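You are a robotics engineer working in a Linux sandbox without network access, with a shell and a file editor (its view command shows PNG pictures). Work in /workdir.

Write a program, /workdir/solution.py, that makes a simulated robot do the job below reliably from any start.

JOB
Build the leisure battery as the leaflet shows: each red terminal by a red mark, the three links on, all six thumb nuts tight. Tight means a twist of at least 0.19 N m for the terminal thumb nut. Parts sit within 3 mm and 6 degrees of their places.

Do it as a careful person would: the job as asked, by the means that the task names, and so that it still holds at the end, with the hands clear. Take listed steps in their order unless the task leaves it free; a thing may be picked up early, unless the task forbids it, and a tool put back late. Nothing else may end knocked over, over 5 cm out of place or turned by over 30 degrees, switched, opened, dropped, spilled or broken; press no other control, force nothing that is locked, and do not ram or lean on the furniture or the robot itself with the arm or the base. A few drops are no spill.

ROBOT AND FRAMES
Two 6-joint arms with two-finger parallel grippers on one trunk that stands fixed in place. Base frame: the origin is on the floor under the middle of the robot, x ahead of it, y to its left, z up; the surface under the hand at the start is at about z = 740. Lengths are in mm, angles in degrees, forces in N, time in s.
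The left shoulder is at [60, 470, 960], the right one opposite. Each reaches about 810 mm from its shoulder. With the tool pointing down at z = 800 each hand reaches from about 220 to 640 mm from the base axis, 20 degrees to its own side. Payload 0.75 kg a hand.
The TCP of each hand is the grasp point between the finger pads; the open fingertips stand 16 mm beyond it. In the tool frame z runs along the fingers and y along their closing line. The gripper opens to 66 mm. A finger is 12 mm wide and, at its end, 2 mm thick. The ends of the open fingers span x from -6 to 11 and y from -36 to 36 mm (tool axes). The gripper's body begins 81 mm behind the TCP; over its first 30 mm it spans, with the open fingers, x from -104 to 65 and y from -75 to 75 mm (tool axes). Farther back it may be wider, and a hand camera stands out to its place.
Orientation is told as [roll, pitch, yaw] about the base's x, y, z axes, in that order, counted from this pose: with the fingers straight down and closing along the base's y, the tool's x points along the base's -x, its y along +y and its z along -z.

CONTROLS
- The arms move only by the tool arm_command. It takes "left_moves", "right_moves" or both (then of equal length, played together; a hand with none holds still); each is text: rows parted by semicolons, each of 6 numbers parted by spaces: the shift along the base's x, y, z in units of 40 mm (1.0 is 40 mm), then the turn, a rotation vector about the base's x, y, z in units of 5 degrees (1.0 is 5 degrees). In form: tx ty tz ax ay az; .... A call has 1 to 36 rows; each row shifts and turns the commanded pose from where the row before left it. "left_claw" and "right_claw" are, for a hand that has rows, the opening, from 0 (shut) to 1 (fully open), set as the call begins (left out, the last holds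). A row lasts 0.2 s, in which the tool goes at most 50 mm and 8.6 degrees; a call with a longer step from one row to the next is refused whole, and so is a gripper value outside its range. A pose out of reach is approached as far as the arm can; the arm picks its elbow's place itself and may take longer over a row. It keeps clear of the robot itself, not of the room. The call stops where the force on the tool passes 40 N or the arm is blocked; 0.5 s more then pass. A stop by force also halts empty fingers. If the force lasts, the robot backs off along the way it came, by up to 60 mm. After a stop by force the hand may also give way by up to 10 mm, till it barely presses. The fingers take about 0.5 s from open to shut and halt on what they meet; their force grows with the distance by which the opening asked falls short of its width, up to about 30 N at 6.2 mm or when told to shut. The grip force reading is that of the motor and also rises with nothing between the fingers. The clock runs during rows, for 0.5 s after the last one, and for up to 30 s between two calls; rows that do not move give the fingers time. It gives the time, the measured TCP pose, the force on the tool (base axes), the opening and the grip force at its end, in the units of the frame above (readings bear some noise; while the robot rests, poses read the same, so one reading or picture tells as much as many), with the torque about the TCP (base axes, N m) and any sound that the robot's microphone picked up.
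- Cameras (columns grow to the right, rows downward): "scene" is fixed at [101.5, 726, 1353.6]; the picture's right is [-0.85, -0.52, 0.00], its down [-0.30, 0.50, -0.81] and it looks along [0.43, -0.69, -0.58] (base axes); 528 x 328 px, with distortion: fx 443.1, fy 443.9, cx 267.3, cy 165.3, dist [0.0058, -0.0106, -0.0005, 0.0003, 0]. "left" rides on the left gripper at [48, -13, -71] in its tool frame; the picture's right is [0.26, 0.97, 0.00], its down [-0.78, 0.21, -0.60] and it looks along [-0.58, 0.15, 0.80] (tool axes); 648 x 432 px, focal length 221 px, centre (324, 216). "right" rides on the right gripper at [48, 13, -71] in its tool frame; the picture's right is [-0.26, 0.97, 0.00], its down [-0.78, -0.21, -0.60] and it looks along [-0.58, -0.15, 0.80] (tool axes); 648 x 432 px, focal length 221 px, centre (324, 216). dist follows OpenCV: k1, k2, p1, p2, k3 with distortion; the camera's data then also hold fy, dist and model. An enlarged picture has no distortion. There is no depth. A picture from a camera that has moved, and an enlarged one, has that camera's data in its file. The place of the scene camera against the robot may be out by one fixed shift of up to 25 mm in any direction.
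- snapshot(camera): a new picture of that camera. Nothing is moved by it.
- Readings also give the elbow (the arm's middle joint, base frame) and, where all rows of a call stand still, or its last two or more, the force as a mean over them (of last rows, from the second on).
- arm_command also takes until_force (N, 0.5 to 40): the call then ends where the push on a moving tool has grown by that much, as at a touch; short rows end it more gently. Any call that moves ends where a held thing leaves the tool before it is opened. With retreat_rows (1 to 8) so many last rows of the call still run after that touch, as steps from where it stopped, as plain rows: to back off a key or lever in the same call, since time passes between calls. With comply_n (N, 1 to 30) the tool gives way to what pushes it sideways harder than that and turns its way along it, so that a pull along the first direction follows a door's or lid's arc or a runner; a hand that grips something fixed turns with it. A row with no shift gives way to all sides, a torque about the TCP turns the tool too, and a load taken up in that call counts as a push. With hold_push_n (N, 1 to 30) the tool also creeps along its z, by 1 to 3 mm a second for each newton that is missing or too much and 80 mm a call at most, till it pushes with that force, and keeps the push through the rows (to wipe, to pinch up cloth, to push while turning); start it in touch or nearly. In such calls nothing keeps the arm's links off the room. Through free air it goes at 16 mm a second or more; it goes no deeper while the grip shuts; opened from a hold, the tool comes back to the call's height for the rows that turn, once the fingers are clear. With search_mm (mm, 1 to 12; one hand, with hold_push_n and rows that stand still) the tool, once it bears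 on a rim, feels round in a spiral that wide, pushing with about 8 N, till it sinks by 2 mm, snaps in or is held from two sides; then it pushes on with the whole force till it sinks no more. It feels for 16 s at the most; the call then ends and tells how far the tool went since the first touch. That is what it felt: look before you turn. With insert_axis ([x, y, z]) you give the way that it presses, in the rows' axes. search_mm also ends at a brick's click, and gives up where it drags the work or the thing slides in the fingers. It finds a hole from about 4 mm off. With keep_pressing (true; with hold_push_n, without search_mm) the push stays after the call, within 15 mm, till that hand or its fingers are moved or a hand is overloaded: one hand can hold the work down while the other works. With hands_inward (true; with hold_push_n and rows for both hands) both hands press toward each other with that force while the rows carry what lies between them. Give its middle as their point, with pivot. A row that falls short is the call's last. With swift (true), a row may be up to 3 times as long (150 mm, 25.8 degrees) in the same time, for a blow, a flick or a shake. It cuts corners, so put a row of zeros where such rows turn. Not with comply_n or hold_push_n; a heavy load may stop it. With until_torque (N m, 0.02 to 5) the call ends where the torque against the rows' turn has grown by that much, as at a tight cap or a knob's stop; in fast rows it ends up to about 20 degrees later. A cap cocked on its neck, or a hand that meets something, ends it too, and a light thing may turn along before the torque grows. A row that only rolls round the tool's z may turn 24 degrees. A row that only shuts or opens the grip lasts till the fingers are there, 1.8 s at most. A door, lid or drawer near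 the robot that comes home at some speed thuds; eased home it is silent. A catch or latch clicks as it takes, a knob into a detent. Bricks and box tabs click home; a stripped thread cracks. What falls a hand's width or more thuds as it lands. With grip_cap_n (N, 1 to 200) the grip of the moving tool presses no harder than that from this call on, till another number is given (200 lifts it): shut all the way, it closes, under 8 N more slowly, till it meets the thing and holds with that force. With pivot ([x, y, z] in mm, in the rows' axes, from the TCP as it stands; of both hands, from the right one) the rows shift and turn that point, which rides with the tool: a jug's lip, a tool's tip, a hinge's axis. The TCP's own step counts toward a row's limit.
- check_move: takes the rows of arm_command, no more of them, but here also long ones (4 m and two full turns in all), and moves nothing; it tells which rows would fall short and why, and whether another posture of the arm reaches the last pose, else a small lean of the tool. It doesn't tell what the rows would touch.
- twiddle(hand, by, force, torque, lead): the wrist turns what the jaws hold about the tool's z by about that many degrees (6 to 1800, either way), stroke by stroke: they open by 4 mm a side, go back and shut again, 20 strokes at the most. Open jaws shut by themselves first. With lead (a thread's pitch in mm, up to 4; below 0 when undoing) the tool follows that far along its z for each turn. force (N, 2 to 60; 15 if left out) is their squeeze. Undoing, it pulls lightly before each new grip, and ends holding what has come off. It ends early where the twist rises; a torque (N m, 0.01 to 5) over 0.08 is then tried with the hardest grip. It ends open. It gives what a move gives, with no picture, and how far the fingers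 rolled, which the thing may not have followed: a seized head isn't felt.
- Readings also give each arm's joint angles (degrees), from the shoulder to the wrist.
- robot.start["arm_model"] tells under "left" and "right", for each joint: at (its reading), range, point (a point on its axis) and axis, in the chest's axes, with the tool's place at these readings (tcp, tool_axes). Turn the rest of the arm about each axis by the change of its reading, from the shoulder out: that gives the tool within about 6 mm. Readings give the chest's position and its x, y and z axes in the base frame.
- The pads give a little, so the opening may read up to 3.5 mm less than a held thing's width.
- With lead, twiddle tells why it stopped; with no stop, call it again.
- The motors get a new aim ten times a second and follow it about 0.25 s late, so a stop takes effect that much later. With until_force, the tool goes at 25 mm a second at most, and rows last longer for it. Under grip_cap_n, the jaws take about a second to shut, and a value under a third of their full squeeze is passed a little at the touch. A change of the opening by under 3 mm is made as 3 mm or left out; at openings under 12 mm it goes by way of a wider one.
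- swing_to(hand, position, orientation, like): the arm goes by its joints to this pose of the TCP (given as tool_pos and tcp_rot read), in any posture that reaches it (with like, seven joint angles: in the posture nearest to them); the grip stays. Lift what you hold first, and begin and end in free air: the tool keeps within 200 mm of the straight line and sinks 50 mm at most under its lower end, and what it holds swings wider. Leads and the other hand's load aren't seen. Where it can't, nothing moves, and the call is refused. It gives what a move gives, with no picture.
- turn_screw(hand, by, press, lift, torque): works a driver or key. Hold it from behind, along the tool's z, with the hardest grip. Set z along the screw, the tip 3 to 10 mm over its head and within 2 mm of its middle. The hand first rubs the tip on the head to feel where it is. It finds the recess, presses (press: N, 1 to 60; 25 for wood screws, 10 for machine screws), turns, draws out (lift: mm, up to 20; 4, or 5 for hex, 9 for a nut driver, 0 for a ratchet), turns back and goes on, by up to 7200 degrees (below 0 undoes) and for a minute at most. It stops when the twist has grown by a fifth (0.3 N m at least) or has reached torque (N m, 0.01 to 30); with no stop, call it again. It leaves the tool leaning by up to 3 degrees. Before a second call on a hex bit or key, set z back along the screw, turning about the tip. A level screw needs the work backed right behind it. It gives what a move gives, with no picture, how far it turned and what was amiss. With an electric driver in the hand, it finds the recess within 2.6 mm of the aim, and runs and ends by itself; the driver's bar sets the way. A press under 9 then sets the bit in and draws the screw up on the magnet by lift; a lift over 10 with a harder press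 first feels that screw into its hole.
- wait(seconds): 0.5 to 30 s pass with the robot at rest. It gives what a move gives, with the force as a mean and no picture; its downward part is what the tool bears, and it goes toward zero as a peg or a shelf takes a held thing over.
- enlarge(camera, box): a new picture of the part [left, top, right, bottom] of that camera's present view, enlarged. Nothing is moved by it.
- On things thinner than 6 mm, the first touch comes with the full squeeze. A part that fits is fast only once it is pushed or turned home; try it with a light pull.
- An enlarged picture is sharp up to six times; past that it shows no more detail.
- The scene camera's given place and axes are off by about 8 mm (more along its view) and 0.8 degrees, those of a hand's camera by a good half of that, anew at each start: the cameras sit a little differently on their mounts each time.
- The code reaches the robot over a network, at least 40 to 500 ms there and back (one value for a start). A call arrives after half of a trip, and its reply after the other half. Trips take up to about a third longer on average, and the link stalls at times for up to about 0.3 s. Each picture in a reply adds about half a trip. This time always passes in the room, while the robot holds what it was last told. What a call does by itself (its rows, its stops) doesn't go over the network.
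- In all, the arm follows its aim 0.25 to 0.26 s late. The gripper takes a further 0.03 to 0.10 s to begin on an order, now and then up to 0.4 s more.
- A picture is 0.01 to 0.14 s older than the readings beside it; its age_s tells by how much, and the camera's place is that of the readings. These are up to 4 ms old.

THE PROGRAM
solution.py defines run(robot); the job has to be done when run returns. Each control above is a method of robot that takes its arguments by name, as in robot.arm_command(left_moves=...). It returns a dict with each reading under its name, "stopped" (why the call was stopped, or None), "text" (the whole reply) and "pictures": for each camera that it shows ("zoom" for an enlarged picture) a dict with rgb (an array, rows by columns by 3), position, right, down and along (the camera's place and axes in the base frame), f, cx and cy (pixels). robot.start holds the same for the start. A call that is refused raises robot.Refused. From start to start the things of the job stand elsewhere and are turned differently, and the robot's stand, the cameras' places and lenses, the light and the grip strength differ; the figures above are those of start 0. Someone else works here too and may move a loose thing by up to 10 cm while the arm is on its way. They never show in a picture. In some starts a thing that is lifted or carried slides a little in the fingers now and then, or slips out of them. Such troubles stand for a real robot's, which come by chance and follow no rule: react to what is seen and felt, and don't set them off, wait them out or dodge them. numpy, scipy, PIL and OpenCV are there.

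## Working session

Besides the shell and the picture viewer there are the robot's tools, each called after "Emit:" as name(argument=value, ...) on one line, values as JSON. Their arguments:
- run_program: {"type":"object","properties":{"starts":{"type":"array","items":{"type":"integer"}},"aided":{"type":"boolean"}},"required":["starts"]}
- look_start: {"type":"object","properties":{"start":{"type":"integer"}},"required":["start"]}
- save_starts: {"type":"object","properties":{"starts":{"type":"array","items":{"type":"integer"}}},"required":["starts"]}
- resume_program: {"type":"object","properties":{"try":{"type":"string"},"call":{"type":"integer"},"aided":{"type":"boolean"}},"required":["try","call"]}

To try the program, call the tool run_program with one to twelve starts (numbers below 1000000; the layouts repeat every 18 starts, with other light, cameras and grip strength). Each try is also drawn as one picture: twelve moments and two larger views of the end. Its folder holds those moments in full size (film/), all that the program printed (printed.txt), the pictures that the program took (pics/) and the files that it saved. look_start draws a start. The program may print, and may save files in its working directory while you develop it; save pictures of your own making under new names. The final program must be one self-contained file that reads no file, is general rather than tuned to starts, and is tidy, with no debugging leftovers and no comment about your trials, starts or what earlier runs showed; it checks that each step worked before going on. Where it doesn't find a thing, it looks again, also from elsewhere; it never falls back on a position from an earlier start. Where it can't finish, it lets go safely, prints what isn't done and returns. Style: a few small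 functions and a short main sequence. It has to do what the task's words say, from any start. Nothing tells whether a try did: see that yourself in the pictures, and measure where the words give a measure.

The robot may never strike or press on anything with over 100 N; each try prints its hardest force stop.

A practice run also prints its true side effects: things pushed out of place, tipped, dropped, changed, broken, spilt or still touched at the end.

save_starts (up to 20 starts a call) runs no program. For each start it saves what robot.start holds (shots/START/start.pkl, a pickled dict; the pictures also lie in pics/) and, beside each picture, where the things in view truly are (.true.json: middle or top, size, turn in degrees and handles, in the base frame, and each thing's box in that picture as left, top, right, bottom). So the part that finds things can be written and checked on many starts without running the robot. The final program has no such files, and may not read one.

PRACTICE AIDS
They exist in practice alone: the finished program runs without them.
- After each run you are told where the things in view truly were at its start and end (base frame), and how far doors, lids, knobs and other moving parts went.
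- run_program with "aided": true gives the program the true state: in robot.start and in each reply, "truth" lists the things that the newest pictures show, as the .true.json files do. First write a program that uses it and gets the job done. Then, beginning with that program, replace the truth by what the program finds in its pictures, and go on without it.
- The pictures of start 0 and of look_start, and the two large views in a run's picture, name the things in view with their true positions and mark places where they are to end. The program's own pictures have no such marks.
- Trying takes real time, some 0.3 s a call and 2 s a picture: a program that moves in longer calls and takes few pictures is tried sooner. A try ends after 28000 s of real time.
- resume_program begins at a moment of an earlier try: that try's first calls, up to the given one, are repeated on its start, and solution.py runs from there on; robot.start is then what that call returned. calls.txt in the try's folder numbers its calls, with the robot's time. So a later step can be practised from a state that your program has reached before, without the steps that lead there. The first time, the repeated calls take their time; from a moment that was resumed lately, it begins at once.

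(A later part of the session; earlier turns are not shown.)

```bash
cd /workdir; cat src/c_vision.py src/d_bench.py
```

```text
# ---------------------------------------------------------------- seeing

class View:
    """A picture of a hand camera, with the joint readings at which it was taken."""

    def __init__(self, arm, picture):
        self.arm, self.gap = arm, arm.gap
        self.rgb = cv2.GaussianBlur(np.asarray(picture["rgb"], np.float32) / 255, (0, 0), 0.7)
        self.f, self.centre = picture["f"], np.array([picture["cx"], picture["cy"]]) - 0.5
        axes = np.array([picture["right"], picture["down"], picture["along"]]).T
        camera = frame(picture["position"], Rotation.from_matrix(axes).as_matrix())
        self.joints = arm.solve(camera @ inv(arm.told_mount))
        self.refresh()

    def follow(self, bias):
        self.tool = self.arm.forward(self.joints + bias)
        self.camera = self.tool @ self.arm.mount
        self.to_camera = inv(self.camera)

    def refresh(self):
        """Takes in the arm's present camera mount and joint bias, and marks what the fingers leave clear."""
        self.follow(self.arm.bias)
        self.clear = np.zeros(self.rgb.shape[:2], np.uint8)
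        self.clear[3:-3, 3:-3] = 1
        for s in (1, -1):
            corners = self.pixels(apply(self.tool, (FINGER + (0, self.gap / 2, 0)) * (1, s, 1)))
            cv2.fillConvexPoly(self.clear, cv2.convexHull(np.round(corners).astype(np.int32)), 0)

    def pixels(self, points):
        p = apply(self.to_camera, points)
        return p[..., :2] / np.maximum(p[..., 2:], 1.0) * self.f + self.centre

    def sample(self, image, pixels):
        flat = np.clip(pixels, -5, 5000).reshape(-1, pixels.shape[-2], 2).astype(np.float32)
        values = cv2.remap(image, flat, None, cv2.INTER_LINEAR)
        return values.reshape(pixels.shape[:-1] + image.shape[2:])

    def hidden(self, points, things):
        """Which points lie behind the blocks of the things, given as (shape, pose)."""
        hit = np.zeros(len(points), bool)
        for shape, pose in things:
            start, eye = apply(inv(pose), points)[:, None], apply(inv(pose), self.camera[:3, 3])
            a = (shape.blocks[:, 0] + 0.05 - start) / (eye - start + 1e-9)
            b = (shape.blocks[:, 1] - 0.05 - start) / (eye - start + 1e-9)
            enter, leave = np.minimum(a, b).max(2), np.maximum(a, b).min(2)
            hit |= ((leave > np.maximum(enter, 0)) & (enter < 1)).any(1)
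        return hit

    def visible(self, shape, pose, others=()):
        points, inward = apply(pose, shape.edges[:, :3]), shape.edges[:, 6:9] @ pose[:3, :3].T
        rays = self.camera[:3, 3] - points
        far_side = (rays * inward).sum(1) > 0.02 * np.linalg.norm(rays, axis=1)
        seen = (self.sample(self.clear, self.pixels(points)) > 0) & (shape.edges[:, 12] != np.where(far_side, NEAR, FAR))
        return seen & ~self.hidden(points, [(shape, pose), *others]) & (rays @ pose[:3, 2] > 0)

    def from_above(self, image, height, corner, size, grain=1.0):
        """The picture laid out on a level plane: rows run along x, columns along y."""
        plane = np.array([[0, grain, corner[0]], [grain, 0, corner[1]], [0, 0, height], [0, 0, 1]])
        lens = np.array([[self.f, 0, self.centre[0]], [0, self.f, self.centre[1]], [0, 0, 1]])
        warp = lens @ self.to_camera[:3] @ plane
        laid = cv2.warpPerspective(image, warp, size[::-1], flags=cv2.INTER_LINEAR | cv2.WARP_INVERSE_MAP)
        rows, columns = np.ogrid[:size[0], :size[1]]
        laid[warp[2, 0] * columns + warp[2, 1] * rows + warp[2, 2] < 10] = 0
        return laid


def contrast(change, tints):
    """How strongly a colour change across each edge agrees with what the edge should show."""
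    return np.where(tints.any(-1), (change * tints).sum(-1), np.linalg.norm(change, axis=-1) * 0.6)


def seek_edges(view, edges, pose, reach):
    """Looks across each edge, reach mm either way. Gives found pixels, normals, offsets and strengths."""
    at, ahead, inside = (view.pixels(apply(pose, edges[:, :3] + d))
                         for d in (0, 0.1 * edges[:, 3:6], 0.1 * edges[:, 6:9]))
    normal = (ahead - at)[:, ::-1] * (1, -1)
    normal /= np.linalg.norm(normal, axis=1, keepdims=True) + 1e-9
    scale = ((inside - at) * normal).sum(1) * 10
    normal *= np.sign(scale)[:, None]
    step = np.maximum(0.5, reach * abs(scale) / 5)
    ticks = np.arange(-8, 9)
    colours = view.sample(view.rgb, at[:, None] + (normal * step[:, None])[:, None] * ticks[:, None])
    strength = contrast(colours[:, 4:] + colours[:, 3:-1] - colours[:, 1:-3] - colours[:, :-4], edges[:, None, 9:12]) / 2
    best = np.argmax((strength * np.exp(-0.5 * (ticks[2:-2] / 5) ** 2))[:, 1:-1], axis=1) + 1
    a, b, c = (strength[np.arange(len(best)), best + k] for k in (-1, 0, 1))
    offset = (best - 6 + np.clip(0.5 * (a - c) / np.minimum(a - 2 * b + c, -1e-9), -1, 1)) * step
    return at + normal * offset[:, None], normal, offset / step, b


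def settle(view, edges, pose, reach, prior):
    """Moves the pose so that the edges lie on those in the picture; prior gives further residuals and slopes."""
    found, normal, _, strength = seek_edges(view, edges, pose, reach)
    for _ in range(4):
        points = apply(pose, edges[:, :3])
        p = apply(view.to_camera, points)
        miss = ((view.pixels(points) - found) * normal).sum(1)
        push = np.c_[normal, -(normal * p[:, :2]).sum(1) / p[:, 2]] * view.f / p[:, 2:] @ view.to_camera[:3, :3]
        slopes = np.c_[push, np.radians(np.cross(points - pose[:3, 3], push))]
        spread = np.maximum(0.4, reach * view.f / p[:, 2] / 3)
        weight = (strength > 0.02) / (1 + (miss / spread) ** 2) / (2 * spread) ** 2
        extra, extra_slopes = prior(pose)
        matrix = slopes.T * weight @ slopes + extra_slopes.T @ extra_slopes + 1e-3 * np.eye(6)
        change = -np.linalg.solve(matrix, slopes.T @ (weight * miss) + extra_slopes.T @ extra)
        pose = frame(pose[:3, 3] + change[:3], turn(change[3:]) @ pose[:3, :3])
    return pose


def standing(view, guess, lean=2.5, height=8.0):
    """Prior: the thing stands on the same plane as the guess, within what the arm's bias may be off."""
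    wrist, axis = apply(view.tool, (0, 0, -HAND)), guess[:3, 2]

    def prior(pose):
        up, lever = pose[:3, 2], wrist - pose[:3, 3]
        tip = np.degrees(np.cross(axis, up))
        slopes = np.zeros((5, 6))
        slopes[:3, 3:] = (np.eye(3) - np.outer(axis, axis)) / lean
        slopes[3] = np.r_[-up, np.radians(np.cross(up, lever))] / height
        slopes[4, 3:] = axis / 15
        rise, yaw = up @ lever - axis @ (wrist - guess[:3, 3]), yaw_of(inv(guess) @ pose)
        return np.r_[tip / lean, rise / height, yaw / 15], slopes
    return prior


def match(view, shape, pose, others=()):
    """The share of the edges in view that the picture bears out, and how many are in view."""
    edges = shape.edges[view.visible(shape, pose, others)]
    if len(edges) < 12:
        return 0.0, len(edges)
    _, _, offset, strength = seek_edges(view, edges, pose, 1.8)
    return float(np.mean((abs(offset) < 1.8) & (strength > 0.03))), len(edges)


def fit(view, shape, pose, prior, reaches=(4, 2.5, 1.5, 0.8), others=()):
    for reach in reaches:
        edges = shape.edges[view.visible(shape, pose, others)]
        if len(edges) < 12:
            break
        pose = settle(view, edges, pose, reach, prior)
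    return pose


def rough_scores(view, edges, poses, width):
    """For many poses at once: how well the colours on both sides of the edges agree with the shape."""
    sides = [view.pixels(np.einsum("nij,kj->nki", poses[:, :3, :3], edges[:, :3] + s * width * edges[:, 6:9])
                         + poses[:, None, :3, 3]) for s in (1, -1)]
    seen = (view.sample(view.clear, sides[0]) > 0) & (view.sample(view.clear, sides[1]) > 0)
    agreement = contrast(view.sample(view.rgb, sides[0]) - view.sample(view.rgb, sides[1]), edges[:, 9:12])
    return (np.clip(agreement, -0.1, 0.25) * seen).sum(1) / (seen.sum(1) + 0.2 * len(edges))


def seeds(view, shape, middle, radius):
    """Places near the middle where the key patch of the shape seems to be, the likeliest first."""
    (_, _, height), tint, size, least = shape.key
    grain = size / 4
    corner = np.asarray(middle) - radius - 4 * size
    cells = (int(2 * (radius + 4 * size) / grain),) * 2
    laid = view.from_above(view.rgb @ np.float32(TINTS[tint]), TABLE + height, corner, cells, grain)
    seen = view.from_above(view.clear, TABLE + height, corner, cells, grain).astype(np.float32)
    inner, outer = (cv2.GaussianBlur(laid * seen, (0, 0), s) / (cv2.GaussianBlur(seen, (0, 0), s) + 1e-3)
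                    for s in (2.5, 6))
    response = (inner - outer) * seen
    peaks = np.argwhere((response == cv2.dilate(response, np.ones((9, 9)))) & (response > least * 0.4))
    places = [corner + p * grain for p in sorted(peaks, key=lambda p: -response[tuple(p)])]
    return [p for p in places if np.linalg.norm(p - middle) < radius][:30]


class Sighting:
    """A shape fitted in a view."""

    def __init__(self, view, shape, pose, others=()):
        self.view, self.shape, self.in_camera = view, shape, view.to_camera @ pose
        self.share, self.count = match(view, shape, pose, others)
        self.score = (self.share - 0.72) * self.count
        self.sure = self.share > 0.75 and self.count > min(0.35 * len(shape.edges), 70)

    @property
    def pose(self):
        return self.view.camera @ self.in_camera

    @property
    def footing(self):
        """Where it stands on the table, going by its bearing alone."""
        eye, top = self.view.camera[:3, 3], apply(self.pose, self.shape.middle)
        x, y, _ = eye + (top - eye) * (TABLE + self.shape.middle[2] - eye[2]) / (top[2] - eye[2])
        return upright(x, y, yaw_of(self.pose))


def spot(view, shape, middle, radius, others=(), lean=2.5):
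    """The things of that shape that stand on the table near the middle, the surest first."""
    key, _, size, least = shape.key
    width, found = float(np.clip(size / 5, 1.5, 4)), []
    nudges = np.array(list(product(range(-shape.nudges, shape.nudges + 1), repeat=2)))[::2] * width * 0.8
    turned = [spin(z=yaw) @ shift(-key[0], -key[1]) for yaw in range(0, shape.turns, 5)]
    tries = np.vstack([shift(*nudge) @ turned for nudge in nudges])
    for seed in seeds(view, shape, middle, radius + np.hypot(*key[:2])):
        poses = upright(*seed) @ tries
        scores = rough_scores(view, shape.edges[::3], poses, width)
        if scores.max() > least:
            guess = poses[np.argmax(scores)]
            reaches = np.array([2.5, 1.6, 1, 0.6, 0.4]) * width
            found.append(Sighting(view, shape, fit(view, shape, guess, standing(view, guess, lean), reaches, others), others))
    return sorted((s for s in found if s.sure), key=lambda s: -s.score)


def track(view, shape, guess, others=(), lean=2.5, height=8.0):
    """Fits the shape where it should be; if it is not quite there, from a ring of places around that."""
    prior, wide, found = standing(view, guess, lean, height), min(np.ptp(shape.edges[:, 0]) / 8, 8.0), []
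    for x, y, reach in [(0, 0, 2.5), *product((0, wide, -wide), (0, wide, -wide), [wide])]:
        pose = fit(view, shape, shift(x, y) @ guess, prior, (reach, 0.6 * reach, 2, 1.2, 0.7), others)
        found.append(Sighting(view, shape, pose, others))
        if found[-1].share > 0.88:
            break
    return max(found, key=lambda s: (s.share - 0.5) * s.count)


def calibrate(arm, views):
    """Finds where the camera sits on the hand from the outline of the fingertips in pictures of one framing."""
    view = views[0]
    kept, view.rgb = view.rgb, np.max([v.rgb for v in views], axis=0)
    view.clear[:] = 1
    edges, start = finger_shape(view.gap).edges, view.tool
    offsets = np.mgrid[-13:14:1.3, -10:11:1.3, -18:19:2.5].reshape(3, -1).T
    poses = np.array([view.camera @ frame(d) @ inv(arm.mount) for d in offsets])
    pose = poses[np.argmax(rough_scores(view, edges, poses, 0.9))]

    def prior(guess):
        return turn_of(guess[:3, :3] @ start[:3, :3].T) / 0.4, np.c_[np.zeros((3, 3)), np.eye(3) / 0.4]
    for reach in (1.5, 1.0, 0.6, 0.4):
        pose = settle(view, edges, pose, reach, prior)
    if np.mean(abs(seek_edges(view, edges, pose, 0.5)[2]) < 2) < 0.8:
        raise Trouble("the %s camera does not see its fingertips" % arm.side)
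    arm.mount, view.rgb = inv(pose) @ view.camera, kept


def look(arm, points=None):
    """Takes a picture with the arm's camera, enlarged to frame the points if any are given."""
    if points is None:
        return View(arm, arm.robot.snapshot(camera=arm.side)["pictures"][arm.side])
    p = apply(inv(arm.pose @ arm.mount), points)
    pixels = np.clip(p[:, :2] / np.maximum(p[:, 2:], 1) * 221 + (324, 216), 0, (648, 432))
    low, high = pixels.min(0), pixels.max(0)
    half = np.array([3, 2]) * int(np.clip(np.ceil(max((high - low) / (6, 4))), 27, 108))
    middle = np.clip(np.round((low + high) / 2), half, (648, 432) - half).astype(int)
    box = [int(v) for v in (*(middle - half), *(middle + half))]
    return View(arm, arm.robot.enlarge(camera=arm.side, box=box)["pictures"]["zoom"])


def group(sightings, radius):
    """Sorts sightings into those of one and the same thing, the surest first, one to a view."""
    groups = []
    for s in sorted(sightings, key=lambda s: -s.score):
        at = s.footing
        near = [g for g in groups if g[0][0].shape.kind == s.shape.kind
                and (apart(g[0][1], at) < radius or s.shape.kind == "case")]
        if not near:
            groups.append([(s, at)])
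            continue
        nearest = min(near, key=lambda g: apart(g[0][1], at))
        if all(other.view is not s.view for other, _ in nearest):
            nearest.append((s, at))
    return [[s for s, _ in g] for g in groups]


def tune(arms, views, groups):
    """Finds the joint biases with which the things stand level on the table, and in one place from all views."""
    def misses(biases):
        for arm, bias in zip(arms, biases.reshape(-1, 6)):
            arm.bias = arm.usual_bias = bias
        for view in views:
            view.follow(view.arm.bias)
        out = [biases / np.tile([1, 1, 1.5, 2.5, 2.5, 3], len(arms))]
        for sightings in groups:
            places = np.array([s.footing[:2, 3] for s in sightings])
            out.append((places - places.mean(0)).ravel() / 2.5)
            for s in sightings:
                pose, grain = s.pose, s.in_camera[2, 3] / s.view.f
                doubt = grain * {"case": 1, "cell": 3}.get(s.shape.kind, 12)
                out.append(np.r_[np.degrees(pose[:2, 2]) / (0.4 * doubt), (pose[2, 3] - TABLE) / (2 * doubt)])
        return np.concatenate(out)
    misses(optimize.least_squares(misses, np.concatenate([a.bias for a in arms]), loss="cauchy", max_nfev=15).x)


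def level(sighting, height=TABLE):
    """Corrects the arm's joint bias so that the thing seen stands upright at that height."""
    view, doubt = sighting.view, np.diag([0, 0.4, 0.6, 1, 1, 0])

    def miss(bias):
        view.follow(bias)
        return np.r_[sighting.pose[:2, 2] * 500, sighting.pose[2, 3] - height]
    bias = view.arm.usual_bias
    slopes = np.array([miss(bias + row * 0.1) - miss(bias) for row in doubt]).T * 10
    view.arm.bias = bias - doubt @ np.linalg.pinv(slopes) @ miss(bias)
    view.follow(view.arm.bias)


# ---------------------------------------------------------------- what is on the table

GRID, CORNER, CELLS_ACROSS = 4.0, np.array([60.0, -720.0]), (200, 380)
PLATE_EDGE, PLATE_HEIGHT = 178.0, 91.0
WANTED = {"cell": 4, "minus cell": 1, "link cell": 2, "plus cell": 1, "link": 3, "nut": 6}
LOOKOUTS = (((250, 370, 1060, 0, 3), (250, 130, 1060, 0, 3), (410, 130, 1040, 0, -8), (470, 350, 1060, 0, -8)),
            ((330, 480, 1040, 0, 0), (300, 250, 1000, 150, 0), (260, 60, 1000, 0, 8), (400, 70, 1000, -35, -10),
             (480, 220, 1000, -30, -10), (540, 420, 1020, 0, -10)))


class Thing:
    """A thing of the job; home is where it was last taken from, seat its pose in the case once it is there."""

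    def __init__(self, shape, pose):
        self.shape, self.pose, self.home, self.seat = shape, pose, pose, None

    def corners(self, margin=0.0):
        low, high = self.shape.blocks[:, 0].min(0) - margin, self.shape.blocks[:, 1].max(0) + margin
        return apply(self.pose, list(product(*zip(low, high))))


def grid_index(points):
    index = np.round((np.asarray(points)[..., :2] - CORNER) / GRID).astype(int)
    return tuple(np.moveaxis(np.clip(index, 0, np.array(CELLS_ACROSS) - 1), -1, 0))


def fill(image, corners, value):
    return cv2.fillConvexPoly(image, cv2.convexHull(np.round(corners).astype(np.int32)), value)


def covered(points):
    """The part of the map that lies within the outline round the points."""
    return fill(np.zeros(CELLS_ACROSS, np.uint8), (points[:, 1::-1] - CORNER[::-1]) / GRID, 1) > 0


def wood(view):
    """Where the picture shows the table's wood, and where it is too bright to tell."""
    red, green, blue = np.moveaxis(view.rgb, -1, 0) + 1e-3
    warm = (red > 0.3) & (green > 0.66 * red) & (green < 1.03 * red) & (blue > 0.3 * red)
    usual = np.median(np.append((blue / red)[warm & (blue < 0.72 * red)], 0.6))
    woody = warm & (blue < min(1.3 * usual, 0.84) * red)
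    return woody, ~woody & (red > 0.95) & (green > 0.95) & (blue < 0.95)


class Bench:
    """The arms, the things of the job, where the table is bare, and the part of it that is safe to use."""

    def __init__(self, robot):
        self.arms = self.left, self.right = Arm(robot, "left"), Arm(robot, "right")
        self.things, self.case, self.surveys = [], None, 0
        self.bare, self.usable = np.zeros((2, *CELLS_ACROSS), bool)

    def loose(self):
        return [t for t in self.things if t.seat is None and t.shape not in FALLEN]

    def seated(self):
        return [t for t in self.things if t.seat is not None]

    def battery(self, without=None):
        """The case with all that sits in it, as one shape."""
        parts = [(t.shape, t.seat) for t in self.seated() if t is not without]
        return joined([(CASE, np.eye(4))] + [p for p in parts if p[0].heavy], [p for p in parts if not p[0].heavy])

    def note(self, thing, pose):
        thing.pose = pose
        for part in self.seated():
            part.pose = self.case.pose @ part.seat

    def park(self, arm, claw=None):
        if arm.pose[2, 3] < 950:
            arm.move(shift(z=960 - arm.pose[2, 3]) @ arm.pose, step=45)
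        arm.move(upright(300, 420 * arm.sign, 0, 1070) @ DOWN, step=45, claw=claw)

    def look_round(self, arm, lookouts):
        """Takes a wide and an enlarged picture from each lookout, which lie a little elsewhere at each survey."""
        wide, near = [], []
        aside = shift(15 * np.sin(2 * self.surveys), 25 * np.sin(3.9 * self.surveys))
        for x, y, z, yaw, pitch in lookouts:
            arm.move(aside @ upright(x, y * arm.sign, yaw * arm.sign, z) @ spin(y=pitch) @ DOWN, step=45)
            wide.append(look(arm))
            near.append(look(arm, apply(arm.pose @ arm.mount, [(-160, -215, 221), (160, 0, 221)])))
        self.park(arm)
        if arm.mount is arm.told_mount:
            calibrate(arm, wide)
        for view in wide + near:
            view.refresh()
        return wide + near

    def survey(self):
        """Looks the table over with both hands, from further places if something is missing."""
        views, sightings, shapes = [], [], (self.battery(), *CELLS, LINK, NUT, *(FALLEN if self.case else ()))
        for arm in self.arms:
            arm.bias = arm.usual_bias
            self.park(arm, 66)
        for lookouts in LOOKOUTS:
            for view in self.look_round(self.left, lookouts) + self.look_round(self.right, lookouts):
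                views.append(view)
                sightings += [s for shape in shapes for s in spot(view, shape, (420, view.camera[1, 3]), 380)]
            for radius in () if self.case else (45, 25, 15):
                tune(self.arms, views, group(sightings, radius))
            things = self.identify(group(sightings, 15))
            if len(things) > WANTED["cell"] + WANTED["link"] + WANTED["nut"]:
                break
        self.surveys += 1
        if not things:
            raise Trouble("the case is not to be seen")
        self.things, self.case = things, things[0]
        self.note(self.case, self.case.pose)
        self.map_table(views)
        DBG("survey", self.surveys, len(views), *["%s %.0f %.0f %.0f;" % (t.shape.name, *t.pose[:2, 3], yaw_of(t.pose)) for t in self.things if t.seat is None], self.left.bias, self.right.bias, bench=self)  #DBG

    def identify(self, groups):
        """The case, what is known to sit in it, and the things that stand or lie outside it."""
        found = []
        for sightings in groups:
            votes = {s.shape: sum(o.score for o in sightings if o.shape is s.shape) for s in sightings}
            best = max(sightings, key=lambda s: (votes[s.shape], s.score))
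            found.append((best.shape.kind == "case", votes[best.shape], best))
        found = [best for _, _, best in sorted(found, key=lambda f: f[:2], reverse=True)]
        if not found or found[0].shape.kind != "case":
            return []
        things = [Thing(CASE, found[0].footing), *self.seated()]
        taken = covered(things[0].corners())
        for best in found[1:]:
            kin = [t.shape for t in things if t.shape.kind == best.shape.kind]
            wanted = len(kin) < WANTED[best.shape.kind] and kin.count(best.shape) < WANTED.get(best.shape.name, 6)
            standing_free = abs(best.pose[2, 3] - TABLE) < 30 and not taken[grid_index(best.footing[:2, 3])]
            if wanted and best.share > 0.8 and standing_free:
                things.append(Thing(best.shape, best.footing))
        return things

    def map_table(self, views):
        """Bare is the wood that joins up with the places of the things; usable is what of it lies among them."""
        seen, bare = np.zeros((2, *CELLS_ACROSS), np.float32)
        for view in views:
            woody, glaring = wood(view)
            clear = view.clear * ~glaring
            for thing in self.things:
                fill(clear, view.pixels(thing.corners(5)), 0)
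            seen += view.from_above(clear, TABLE, CORNER, CELLS_ACROSS, GRID)
            bare += view.from_above(clear * woody, TABLE, CORNER, CELLS_ACROSS, GRID)
        distance, nearest = ndimage.distance_transform_edt(seen == 0, return_indices=True)
        places = np.any([covered(t.corners(12)) for t in self.things], axis=0)
        bare = ndimage.binary_closing((bare > 0.55 * seen)[tuple(nearest)] & (distance < 45 / GRID) | places)
        corners = np.vstack([t.corners() for t in self.things])
        among = self.usable | covered(np.array(list(product(*zip(corners.min(0) - 30, corners.max(0) + 30)))))
        bare |= among & ndimage.binary_closing(bare, iterations=4)
        self.bare = ndimage.binary_propagation(places, mask=ndimage.binary_opening(bare, iterations=3) | places)
        self.usable = among & self.bare

    def terrain(self, without=(), margin=5.0):
        """How high things stand over the table, and which thing that is (-1: none of the job).
        What is not bare table may rise as steeply as the leaflet; the robot's own plate borders the table."""
        inside = ndimage.distance_transform_edt(~self.bare) * GRID
        heights, owners = np.where(self.bare, -20, np.minimum(20 + 1.75 * inside, 270)), np.full(CELLS_ACROSS, -1)
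        heights[:int((PLATE_EDGE - CORNER[0]) / GRID) + 1] = PLATE_HEIGHT
        for number, thing in enumerate(self.things):
            top = thing.corners()[:, 2].max() - TABLE
            place = covered(thing.corners(margin)) & (heights < top) & (thing not in without)
            heights[place], owners[place] = top, number
        return heights, owners
```

```bash
cd /workdir; cat src/e_hands.py src/f_plan.py
```

```text
# ---------------------------------------------------------------- taking and carrying

TILTS = (0, 15, 25, 35)
CARRY_REACH = 520.0


def hand_points(gap):
    """Points on the outside of the fingers, the gripper's body and the camera, in the tool frame."""
    fingers = [(x, s * (gap / 2 + y), z) for z, xs, thick in
               ((16, (-6, 11), 3), (-10, (-11, 14), 14), (-40, (-22, 0, 21), 32), (-70, (-32, 0, 24), 45))
               for x in xs for y in (0, thick) for s in (1, -1)]
    body = product(np.linspace(-104, 65, 10), np.linspace(-75, 75, 9), (-81, -115))
    return np.array([*fingers, *body, *product((35, 62), (-28, 0, 28), [-63])])


def depths(heights, points):
    """How deep the points lie in what stands on the table (below zero: by how much they clear it)."""
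    return heights[grid_index(points)] + TABLE - points[..., 2]


class Grip:
    """A way to hold a thing. pose is the tool's in the thing's frame: the fingertips at the height tips, the pads
    over the place at; clear is how far the hand has to rise for the fingertips to be over the thing's top."""

    def __init__(self, yaw, tilt, tips, width, opening, clear, at=(0, 0), reach=np.inf):
        pose = spin(z=yaw) @ spin(y=-tilt) @ DOWN
        lowest = apply(pose, [(-3, 0, 16), (9, 0, 16)])[:, 2].min()
        self.pose = frame(np.r_[at - apply(pose, (2.5, 0, 11))[:2], tips - lowest], pose[:3, :3])
        self.width, self.opening, self.clear, self.reach = width, opening, clear, reach
        self.hand, self.awkward = apply(self.pose, hand_points(opening)), tilt + 0.15 * np.hypot(*at)

    def cost(self, arm, pose, heights):
        """How awkward the grip is for that arm on a thing at that pose; infinite where it can't be had."""
        if arm.distance(pose[:3, 3]) > self.reach:
            return np.inf
        tool = pose @ self.pose
        span = max(arm.span(tool), arm.span(shift(z=self.clear + 10) @ tool))
        depth = depths(heights, apply(pose, self.hand)).max() if span < 590 else np.inf
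        if depth > 8:
            return np.inf
        return self.awkward + 8 * max(depth + 6, 0) + max(span - 560, 0) + abs(arm.solve(tool)[5]) / 30


FITTING_GRIPS = {
    "cell": [Grip(yaw, 0, 84.5, 16, 34, 18, reach=CARRY_REACH) for yaw in (90, -90)],
    "link": [Grip(yaw, 0, 2.5, 18, 36, 11) for yaw in (0, 180)],
    "nut": [Grip(yaw, 0, 13.5, 25, 40, 9) for yaw in range(0, 360, 30)]}
MOVING_GRIPS = {
    "case": [Grip(yaw, tilt, 28, 4.8, 32, 20, (x, y))
             for yaw, tilt, x, y in product((90, -90), TILTS, (-64, -18, 28), (-20, 0, 20))]
    + [Grip(yaw, tilt, 28, 13.5, 40, 20, (x, y)) for yaw, tilt, x, y in product((0, 180), TILTS[:3], BAY_X, (-52, 52))],
    "cell": [Grip(yaw, tilt, 45, 40, 66, 57, (0, y)) for yaw, tilt, y in product((90, -90), TILTS, (-25, 0, 25))],
    "link": [Grip(yaw, tilt, 2, 18, 38, 12) for yaw, tilt in product((0, 180), TILTS)]
    + [Grip(yaw, tilt, 4, 16, 36, 10) for yaw, tilt in product((90, -90), TILTS)],
    "nut": [Grip(yaw, tilt, 9, 25, 44, 14) for yaw, tilt in product(range(0, 360, 30), TILTS)]}
POST = np.array([53.0, 0.0, 19.8])
POST_GRIPS = [Grip(yaw, 0, 15, 16, 21, 27, POST[:2]) for yaw in (0, 180)]


def travel(bench, arm, goal, claw=None):
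    """Takes the hand to the goal over the top of whatever is in the way, with the other hand out of the way."""
    other = bench.right if arm is bench.left else bench.left
    if min(apart(other.pose, goal), apart(other.pose, arm.pose)) < 340 and other.pose[1, 3] * other.sign < 400:
        bench.park(other)
    points, start = hand_points(max(arm.gap, claw or 0)), arm.pose
    if arm.load:
        points = np.vstack([points, apply(arm.hold, outline(arm.load.shape))])
    heights = bench.terrain([arm.load], 16)[0]
    way = [arm.forward(q + arm.bias) for q in arm.path(arm.joints, goal, 12)]
    top = max(pose[2, 3] + depths(heights, apply(pose, points)).max() for pose in way) + 20
    top = min(max(top, goal[2, 3], min(start[2, 3], goal[2, 3] + 60)), 1060)
    over = [shift(z=max(top - start[2, 3], 0)) @ start, shift(z=top - goal[2, 3]) @ goal]
    if arm.move(*over, claw=claw) or arm.reach(goal, 4, tries=2):
        raise Trouble("the %s arm was stopped on its way" % arm.side)


def outline(shape):
    """Points round the foot of the shape, about 10 mm apart."""
    corners = Thing(shape, np.eye(4)).corners()[[0, 2, 6, 4]]
    return np.vstack([np.linspace(a, b, int(np.linalg.norm(b - a) / 10) + 2)
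                      for a, b in zip(corners, np.roll(corners, 1, 0))])


def locate(bench, arm, thing):
    """Finds the thing in a close picture and levels the arm's bias on it."""
    view = look(arm, thing.corners(22))
    others = [(t.shape, t.pose) for t in bench.things if t is not thing]
    best = track(view, thing.shape, thing.pose, others, 1.5)
    if best.share < 0.8:
        best = (spot(view, thing.shape, thing.pose[:2, 3], 25, others) or [best])[0]
    DBG("locate", best.shape.name, best.share, best.count, (best.pose - thing.pose)[:3, 3], np.degrees(best.pose[:2, 2]), view=view, items=[(best.shape, best.pose)])  #DBG
    turned = (yaw_of(inv(thing.pose) @ best.pose) + thing.shape.turns / 2) % thing.shape.turns - thing.shape.turns / 2
    if best.share < 0.75 or best.count < 25 or abs(turned) > 25:
        raise Trouble("the %s is not where it was" % thing.shape.name)
    if thing.shape in CELLS and max(match(view, shape, best.pose, others)[0] for shape in CELLS) > best.share + 0.03:
        raise Trouble("that is not the %s" % thing.shape.name)
    level(best)
    bench.note(thing, upright(*best.footing[:2, 3], yaw_of(thing.pose) + turned))


def take(bench, arm, thing, grip):
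    """Closes the fingers on the thing, aiming by two close pictures."""
    travel(bench, arm, shift(z=grip.clear + 25) @ thing.pose @ grip.pose, claw=grip.opening + 16)
    locate(bench, arm, thing)
    arm.reach(shift(z=grip.clear + 5) @ thing.pose @ grip.pose, 2, tries=2, claw=grip.opening)
    locate(bench, arm, thing)
    goal = thing.pose @ grip.pose
    stopped = arm.reach(goal, 1.2, (0, 0, 12), tries=4, step=10)
    if "robot's body" in arm.reply["text"]:
        stopped = arm.grasp(grip.width + 6) or arm.reach(shift(x=2) @ goal, 1.2, (0, 0, 12), tries=3, step=4)
    stopped = stopped or abs((inv(goal) @ arm.pose)[2, 3]) > 5 or arm.grasp(0)
    DBG("grasp", thing.shape.name, arm.gap, arm.squeeze, (inv(thing.pose @ grip.pose) @ arm.pose)[:3, 3])  #DBG
    if stopped or not -4 < arm.gap - grip.width < 3:
        grip.awkward += 10
        raise Trouble("the fingers missed the %s" % thing.shape.name)
    arm.load, arm.grip, arm.hold, thing.home = thing, grip, inv(arm.pose) @ thing.pose, thing.pose


def pick(bench, arm, thing, grip):
    take(bench, arm, thing, grip)
    arm.move(shift(z=20) @ arm.pose, step=10, weight=float(thing.shape.heavy))


def let_go(arm):
    """Opens the fingers and lifts them clear of what they held."""
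    arm.load, arm.weight = None, 0.0
    arm.grasp(arm.grip.opening)
    arm.move(shift(z=arm.grip.clear + 20) @ arm.pose, step=15)


def put(bench, arm, pose):
    """Stands the held thing on the table at that pose."""
    thing = arm.load
    travel(bench, arm, shift(z=20) @ pose @ inv(arm.hold))
    view = look(arm, apply(arm.pose @ arm.hold, 1.5 * outline(thing.shape) + thing.shape.middle))
    held = track(view, thing.shape, view.tool @ arm.hold, lean=6, height=4)
    DBG("put", held.share, held.count, (inv(arm.hold) @ inv(view.tool) @ held.pose)[:3, 3], lean_of(held.pose), view=view, items=[(held.shape, held.pose)])  #DBG
    if held.sure:
        arm.hold = inv(view.tool) @ held.pose
    arm.move(shift(z=5) @ pose @ inv(arm.hold), step=8)
    arm.move(shift(z=-4) @ pose @ inv(arm.hold), step=4, weight=0.0)
    bench.note(thing, pose)
    let_go(arm)


def drag(bench, arm, thing, grip, way):
    """Slides the thing over the table by that way."""
    goal = shift(*way) @ thing.pose
    take(bench, arm, thing, grip)
    for _ in range(4):
        arm.move(goal @ inv(arm.hold), step=8)
        DBG("drag", (arm.pose @ arm.hold - goal)[:3, 3], arm.gap, np.array(arm.reply[arm.side + "_contact_force"]))  #DBG
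        if apart(arm.pose @ arm.hold, goal) < 8:
            break
    reached = arm.pose @ arm.hold
    bench.note(thing, upright(*reached[:2, 3], yaw_of(reached)))
    let_go(arm)
    locate(bench, arm, thing)


# ---------------------------------------------------------------- making room and bringing things within reach

HANDOVER = np.array([340.0, -10.0])


def ranked_grips(arms, grips, pose, heights):
    """The arms and grips that can take a thing at that pose, as (cost, arm, grip), the handiest first."""
    options = [(grip.cost(arm, pose, heights), arm, grip) for arm in arms for grip in grips]
    return sorted((o for o in options if o[0] < np.inf), key=lambda o: o[0])


def too_far(bench, thing, pose, limit=CARRY_REACH):
    """Whether the left arm could not bear a cell at the thing's place, or over one of its bays."""
    places = [(x, 0, 0) for x in BAY_X] if thing is bench.case else [(0, 0, 0)]
    return thing.shape.heavy and bench.left.distance(apply(pose, places)).max() > limit


def free_places(bench, thing, reserved):
    """Poses on the usable table where the thing has room all round, the nearest first."""
    free = bench.usable & ~reserved & (bench.terrain([thing], 10)[0] < 0)
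    room, edge = ndimage.distance_transform_edt(free) * GRID, outline(thing.shape)
    places = CORNER + np.argwhere(room[::3, ::3] > 10 + abs(edge[:, :2]).max(0).min()) * 3 * GRID
    for place in sorted(places, key=lambda p: np.linalg.norm(p - thing.pose[:2, 3])):
        for turned in [0] if thing.shape is NUT else (0, 30, -30, 60, -60, 90):
            pose = upright(*place, yaw_of(thing.pose) + turned)
            if room[grid_index(apply(pose, edge))].min() > 10 and not too_far(bench, thing, pose, CARRY_REACH - 12):
                yield pose


def plan_carry(bench, thing, reserved=np.False_, for_fitting=False):
    """The arm, grip and free place with which to set the thing aside or, for fitting, near the left arm."""
    kind, heights = thing.shape.kind, bench.terrain([thing], 12)[0]
    grips = (FITTING_GRIPS if thing.shape.heavy else MOVING_GRIPS).get(kind, ())
    options = ranked_grips(bench.arms, grips, thing.pose, bench.terrain([thing])[0])[:10]
    least, best = np.inf, None
    for pose in free_places(bench, thing, reserved) if options else ():
        total, reach = apart(pose, thing.pose) / 30, bench.left.distance(pose[:3, 3])
        if total + options[0][0] + 8 > least:
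            break
        if for_fitting and reach > 640:
            continue
        cost, arm, grip = min(((c + g.cost(a, pose, heights), a, g) for c, a, g in options), key=lambda o: o[0])
        if for_fitting and total + cost < least:
            total += min(reach / 5, *(g.cost(bench.left, pose, heights) for g in FITTING_GRIPS[kind]))
        if total + cost < least:
            least, best = total + cost, (arm, thing, grip, pose)
    return best


def carry(bench, arm, thing, grip, pose):
    DBG("carry", thing.shape.name, arm.side, grip.awkward, thing.pose[:2, 3], pose[:2, 3])  #DBG
    pick(bench, arm, thing, grip)
    put(bench, arm, pose)


def plan_clearing(bench, blockers, swept):
    """How to carry each of the things out of the swept area, or None if they don't all find a place."""
    plans, poses = [], [thing.pose for thing in blockers]
    for thing in blockers:
        plans.append(plan_carry(bench, thing, ndimage.binary_dilation(swept, iterations=3)))
        thing.pose = plans[-1][3] if plans[-1] else thing.pose
    for thing, pose in zip(blockers, poses):
        thing.pose = pose
    return plans if all(plans) else None


def ways_in(bench, thing):
    """Straight slides that bring the thing near the left arm, as (cost, things in the way, area swept, slide)."""
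    heights, owners = bench.terrain([thing], 15)
    edge, start = apply(thing.pose, outline(thing.shape)), covered(thing.corners(18))
    options = ranked_grips(bench.arms, MOVING_GRIPS[thing.shape.kind], thing.pose, bench.terrain([thing])[0])
    for way in np.mgrid[-300:100:12.0, -60:360:12.0, 0:1].reshape(3, -1).T:
        goal = shift(*way) @ thing.pose
        if too_far(bench, thing, goal, CARRY_REACH - 18) or not too_far(bench, thing, goal, CARRY_REACH - 110):
            continue
        usable = [o for o in options[:8] if o[1].span(shift(z=o[2].clear) @ goal @ o[2].pose) < 580]
        for cost, arm, grip in usable[:3] if bench.usable[grid_index(edge + way)].all() else ():
            steps = np.linspace(0 * way, way, int(np.linalg.norm(way) / 14) + 2)[1:, None]
            points = np.vstack([edge, apply(thing.pose, grip.hand)]) + steps
            met = points[(depths(heights, points) > -5) & ~start[grid_index(points)]]
            blockers = [bench.things[k] if k >= 0 else None for k in np.unique(owners[grid_index(met)])]
            if all(t in bench.loose() and t is not bench.case and not too_far(bench, t, t.pose) for t in blockers):
                crowding = max(130 - np.linalg.norm((edge + way)[:, :2] - HANDOVER, axis=1).min(), 0)
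                cost += np.linalg.norm(way) / 2 + 100 * len(blockers) + (crowding if thing is bench.case else 0)
                yield cost, blockers, covered(points[points[..., 2] < TABLE + 110]), (arm, thing, grip, way)


def gather(bench):
    """Hands over or slides the case and the cells that stand too far from the left arm, first clearing their way."""
    for _ in range(10):
        far = [t for t in bench.loose() if too_far(bench, t, t.pose)]
        if not far:
            return
        plan = next(filter(None, (plan_carry(bench, thing) for thing in far)), None)
        if plan:
            carry(bench, *plan)
            continue
        ways = sorted((way for thing in far for way in ways_in(bench, thing)), key=lambda way: way[0])
        plans = ((plan_clearing(bench, blockers, swept), slide) for _, blockers, swept, slide in ways[:600:3])
        clearing, slide = next((plan for plan in plans if plan[0] is not None), (None, None))
        if slide is None:
            break
        DBG("gather", slide[1].shape.name, slide[0].side, slide[2].awkward, slide[2].width, slide[3][:2], len(clearing))  #DBG
        for plan in clearing:
            carry(bench, *plan)
        drag(bench, *slide)
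    raise Trouble("the case or a cell stays out of reach")


def stand_up(bench, arm, cell, grip):
    """Raises a lying cell by its post, held so lightly that it swivels, and tips it onto its foot."""
    take(bench, arm, cell, grip)
    arm.grasp(arm.gap - 2.4)
    start = inv(cell.pose) @ arm.pose
    arc = [(3 + 93 * np.cos(a), 0, 93 * np.sin(a)) for a in np.radians([58, 70, 82, 93, 103])]
    arm.move(*(cell.pose @ shift(*(place - POST)) @ start for place in arc), step=6, weight=0.5)
    DBG("raised", arm.gap, arm.squeeze, (inv(cell.pose) @ arm.pose)[:3, 3], np.array(arm.reply[arm.side + "_contact_force"]))  #DBG
    arm.move(cell.pose @ shift(*(arc[-1] - POST)) @ shift(z=-3) @ start, step=3, weight=0.0)
    let_go(arm)


def set_right(bench, kind):
    """Sets the fallen things of that kind on their feet again, as far as a hand gets at them."""
    for _ in range(4):
        plans = [(arm, thing, grip) for thing in bench.things if thing.shape in FALLEN and thing.shape.kind == kind
                 for _, arm, grip in ranked_grips(bench.arms, POST_GRIPS, thing.pose, bench.terrain([thing], 0)[0])]
        if not plans:
            return
        stand_up(bench, *plans[0])
        bench.survey()


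def fetch(bench, shape, seat):
    """Has the left hand pick up a part of that shape. Gives the seat, turned as suits the wrist."""
    arm = bench.left
    seats = [seat @ spin(z=turned) for turned in range(0, 360, max(shape.turns, 10))]
    for _ in range(3):
        parts, options = [t for t in bench.loose() if t.shape is shape], []
        if not parts:
            raise Trouble("no loose %s is to be seen" % shape.name)
        for part in parts:
            for cost, _, grip in ranked_grips([arm], FITTING_GRIPS[shape.kind], part.pose, bench.terrain([part])[0]):
                for tool, turned in ((bench.case.pose @ s @ grip.pose, s) for s in seats):
                    if arm.span(tool) < 590 and cost < 60:
                        roll = arm.solve(tool)[5]
                        options.append((cost + abs(roll + 160 if shape is NUT else roll) / 20, part, grip, turned))
        if options:
            cost, part, grip, turned = min(options, key=lambda option: option[0])
            DBG("fetch", part.shape.name, cost, part.pose[:2, 3])  #DBG
            pick(bench, arm, part, grip)
            return turned
        plans = (plan_carry(bench, t, for_fitting=True) for t in sorted(parts, key=lambda t: arm.distance(t.pose[:3, 3])))
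        plan = next(filter(None, plans), None)
        if plan:
            carry(bench, *plan)
    raise Trouble("the left hand gets no hold on a %s" % shape.name)
```

```bash
cd /workdir; cat src/g_build.py
```

```text
# ---------------------------------------------------------------- building

TIGHT, WRIST_FRICTION = 0.19, 0.07
NUT_TURNS, WRIST_RANGE = 6.0, 165.0
LEADING = np.array([20.0, 45.0, 0.0])


def compare(bench, arm, part, seat):
    """Looks at the part and the battery together; gives how far the part lies off its seat."""
    case = bench.case
    if arm.load:
        part.pose = arm.pose @ arm.hold
    below = RIM - FLOOR if part.shape.heavy else 0
    around = apply(case.pose @ seat, list(product((-75, 75), (-55, 55), [below])))
    view = look(arm, np.vstack([apply(part.pose, part.shape.edges[:, :3]), around]))
    battery = track(view, bench.battery(part), case.pose, [(part.shape, part.pose)])
    guess = view.tool @ arm.hold if arm.load else battery.pose @ inv(case.pose) @ part.pose
    seen = track(view, part.shape, guess, [(battery.shape, battery.pose)], lean=4 if arm.load else 1, height=4)
    error = inv(battery.pose @ seat) @ seen.pose
    DBG("compare", seen.share, seen.count, battery.share, battery.count, "err", error[:3, 3], turn_of(error[:3, :3]), "case", (battery.pose - case.pose)[:3, 3], "hold", (inv(view.tool) @ seen.pose)[:3, 3], view=view, items=[(seen.shape, seen.pose), (battery.shape, battery.pose)])  #DBG
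    if battery.share < 0.65 or battery.count < 40:
        raise Trouble("the case is not where it was")
    if seen.share < 0.6:
        raise Trouble("the %s is not as it should be" % part.shape.name)
    arm.hold = inv(view.tool) @ seen.pose
    level(battery)
    bench.note(case, battery.footing)
    part.pose = case.pose @ seat @ error
    return apply(error, part.shape.middle) - part.shape.middle


def holding(bench, arm, seat, offset):
    """The tool's pose that has the held part off its seat by that offset, given in the case's axes."""
    return bench.case.pose @ frame(seat[:3, 3]) @ offset @ frame(rotation=seat[:3, :3]) @ inv(arm.hold)


def offset_from(bench, arm, seat):
    """Where the foot of the held part lies from its seat, in the case's axes."""
    return (inv(bench.case.pose) @ arm.pose @ arm.hold)[:3, 3] - seat[:3, 3]


def lower(bench, arm, seat, end, step, patience=3):
    """Creeps down towards that height over the seat, righting the aim at each step, until the part bears."""
    stalls, height = 0, offset_from(bench, arm, seat)[2]
    while height > end and stalls < patience:
        if arm.move(holding(bench, arm, seat, shift(z=height - step)), step=step):
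            break
        before, height = height, offset_from(bench, arm, seat)[2]
        stalls = stalls + 1 if before - height < 1 else 0
        DBG("lower", offset_from(bench, arm, seat), np.array(arm.reply[arm.side + "_contact_force"]))  #DBG


def over_bay(bench, arm, seat, x, y, z, tipped=0):
    """The tool's pose that has the held cell's leading corner so far off its corner of the bay's mouth."""
    tipping = shift(*LEADING) @ spin(-4.5 * tipped, 9 * tipped) @ shift(*-LEADING)
    return holding(bench, arm, seat, shift(x, y, RIM - FLOOR + z) @ tipping)


def dip(bench, arm, seat):
    """Hangs the tipped cell's low corner into the bay, brings it up against both walls and rights the cell there."""
    corner = apply(arm.hold, LEADING @ seat[:3, :3])
    def note(tag): DBG(tag, apply(inv(bench.case.pose) @ arm.pose, corner) - seat[:3, 3] - LEADING - (0, 0, RIM - FLOOR), np.array(arm.reply[arm.side + "_contact_force"]))  #DBG
    arm.reach(over_bay(bench, arm, seat, -3, -5, 4, 1), 1.5, corner, step=8, tries=2)
    note("high")  #DBG
    arm.move(over_bay(bench, arm, seat, -3, -4, -3, 1), step=4)
    note("low")  #DBG
    for x, y, z, tipped in ((2, 2, -4, 1), (2.5, 2, -5, 1), (1.5, 1.5, -16, 0)):
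        arm.move(over_bay(bench, arm, seat, x, y, z, tipped), step=3)
        note("slide")  #DBG
    return offset_from(bench, arm, seat)[2] < RIM - FLOOR - 9


def insert_cell(bench, arm, seat):
    """Lets the held cell down into its bay, lifting it out and aiming anew when it catches."""
    cell = arm.load
    travel(bench, arm, over_bay(bench, arm, seat, 18, 0, 22))
    for attempt in range(6):
        compare(bench, arm, cell, seat)
        arm.reach(over_bay(bench, arm, seat, 0, -4, 10, 1), 2, arm.hold[:3, 3], step=10, tries=2)
        compare(bench, arm, cell, seat)
        if dip(bench, arm, seat):
            lower(bench, arm, seat, -3, 6, 2)
            if compare(bench, arm, cell, seat)[2] < 2.5:
                DBG("RESULT cell", attempt)  #DBG
                return
        arm.reach(over_bay(bench, arm, seat, 3, 0, 16), 4, step=8, tries=3)
    raise Trouble("the %s does not go into its bay" % cell.shape.name)


def set_on_studs(bench, arm, seat):
    """Lowers the held link or nut onto its studs, lifting it and aiming anew when it lands on their tips."""
    part = arm.load
    start, end, low_enough = (16, -3, 7.5) if part.shape is NUT else (18, 0.5, 3.5)
    travel(bench, arm, holding(bench, arm, seat, shift(z=start + 12)))
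    for attempt in range(10):
        compare(bench, arm, part, seat)
        arm.reach(holding(bench, arm, seat, shift(z=start)), 1.5, arm.hold[:3, 3], step=10, tries=2)
        compare(bench, arm, part, seat)
        lower(bench, arm, seat, end, 2.3)
        error = compare(bench, arm, part, seat)
        if error[2] < low_enough and np.hypot(*error[:2]) < 2.8:
            DBG("RESULT", part.shape.name, attempt, error)  #DBG
            return
        arm.reach(holding(bench, arm, seat, shift(z=start + 4)), 3, step=6, tries=3)
    raise Trouble("the %s does not go onto its stud" % part.shape.name)


def regrip(bench, arm, nut):
    """Lets go of the nut, turns the wrist back above it and comes down round it again. Gives the nut's height."""
    def over(height):
        place = apply(bench.case.pose @ nut.seat, (0, 0, height + 16))
        return upright(*place[:2], yaw_of(arm.pose @ DOWN), place[2]) @ DOWN @ shift(-2.5)
    arm.load = None
    arm.grasp(37)
    arm.roll(-WRIST_RANGE, first=arm.rows([over(33)], 8))
    height = compare(bench, arm, nut, nut.seat)[2]
    arm.move(over(height + 26), step=10)
    arm.reach(over(height + 15.5), 1.3, (0, 0, 12), tries=3, step=6)
    return height


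def snug(arm):
    """Turns on by a few degrees at a time until the twist is well over what is asked. Gives the twist felt."""
    felt = [0.0, 0.0]
    while len(felt) < 10 and min(felt[-2:]) < 0.3 and max(felt) < 0.4 and arm.joints[5] < 168 and arm.gap > 22:
        arm.roll(arm.joints[5] + 3)
        felt.append(arm.twist)
    DBG("snug", np.array(felt[2:]) * 100, arm.gap)  #DBG
    return max(np.mean(sorted(felt)[-2:]), max(felt) - 0.08) - WRIST_FRICTION


def tighten(bench, arm, nut):
    """Runs the nut down stroke by stroke, slowly near the end, until it is low and the twist shows it tight."""
    turns, height = 0.0, NUT_TURNS
    if not arm.load:
        travel(bench, arm, shift(z=25) @ nut.pose @ arm.grip.pose, claw=37)
    for stroke in range(16):
        if stroke or not arm.load:
            height = regrip(bench, arm, nut)
        before, near_end = arm.joints[5], turns > NUT_TURNS - 1.4 or height < 0.3
        stopped = arm.roll(WRIST_RANGE, 10.5 if near_end else 24, [STILL] * 2, claw=0, until_torque=0.15)
        turns += (arm.joints[5] - before) / 360
        DBG("stroke", stroke, height, turns, arm.gap, arm.twist, (inv(bench.case.pose @ nut.seat) @ arm.pose)[:3, 3])  #DBG
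        if stopped and snug(arm) > TIGHT:
            DBG("RESULT tight", turns)  #DBG
            return let_go(arm)
    raise Trouble("the nut does not come tight")


def install(bench, shape, seat):
    """Puts a part of that shape on that seat, unless one is there, and checks that it sits."""
    arm = bench.left
    part = next((t for t in bench.seated() if t.shape is shape and apart(t.seat, seat) < 1), None)
    if part is None:
        set_right(bench, shape.kind)
        gather(bench)
        seat = fetch(bench, shape, seat)
        part = arm.load
        (insert_cell if shape.heavy else set_on_studs)(bench, arm, seat)
        part.seat = seat
    if shape is NUT:
        tighten(bench, arm, part)
    elif arm.load:
        let_go(arm)
    else:
        travel(bench, arm, shift(z=50) @ part.pose @ arm.grip.pose, claw=50)
    error = compare(bench, arm, part, part.seat)
    if abs(error).max() > 3:
        raise Trouble("the %s does not sit right" % shape.name)


def free_hands(bench):
    """Stands what a hand still holds back where it was taken from, and opens both hands."""
    for arm in bench.arms:
        if arm.load and arm.load.seat is None and arm.load is not bench.case:
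            arm.move(shift(z=25) @ arm.pose, step=8)
            put(bench, arm, arm.load.home)
        arm.load, arm.weight = None, 0.0
        if arm.pose[2, 3] < 950:
            arm.grasp(max(arm.gap + 12, 34))


STEPS = ([(shape, shift(x, 0, FLOOR) @ spin(z=90 - 90 * side))
          for shape, x, side in zip((MINUS_CELL, LINK_CELL, LINK_CELL, PLUS_CELL), BAY_X, STUD_SIDE)]
         + [(LINK, shift(BAY_X[bay] + 23, STUD_Y * STUD_SIDE[bay], WASHER)) for bay in range(3)]
         + [(NUT, shift(BAY_X[bay + k], STUD_Y * STUD_SIDE[bay], WASHER + 2.5)) for bay in range(3) for k in (0, 1)])


def run(robot):
    robot = TAP(robot)  #DBG
    bench, steps, troubles, lost = Bench(robot), list(STEPS), 0, True
    while steps and troubles < 6:
        try:
            if lost:
                free_hands(bench)
                bench.survey()
            lost = False
            install(bench, *steps[0])
            steps.pop(0)
            DBG("DONE", len(steps), max(a.reply["t"] for a in bench.arms), save=bench)  #DBG
        except (Trouble, robot.Refused) as trouble:
            print("Looking again:", trouble)
            DBG("TROUBLE", len(steps), trouble)  #DBG
            troubles, lost = troubles + 1, True
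    free_hands(bench)
    for arm in bench.arms:
        bench.park(arm, 66)
    print("Not done: " + ", ".join(shape.name for shape, _ in steps) if steps else "The battery is built.")
```

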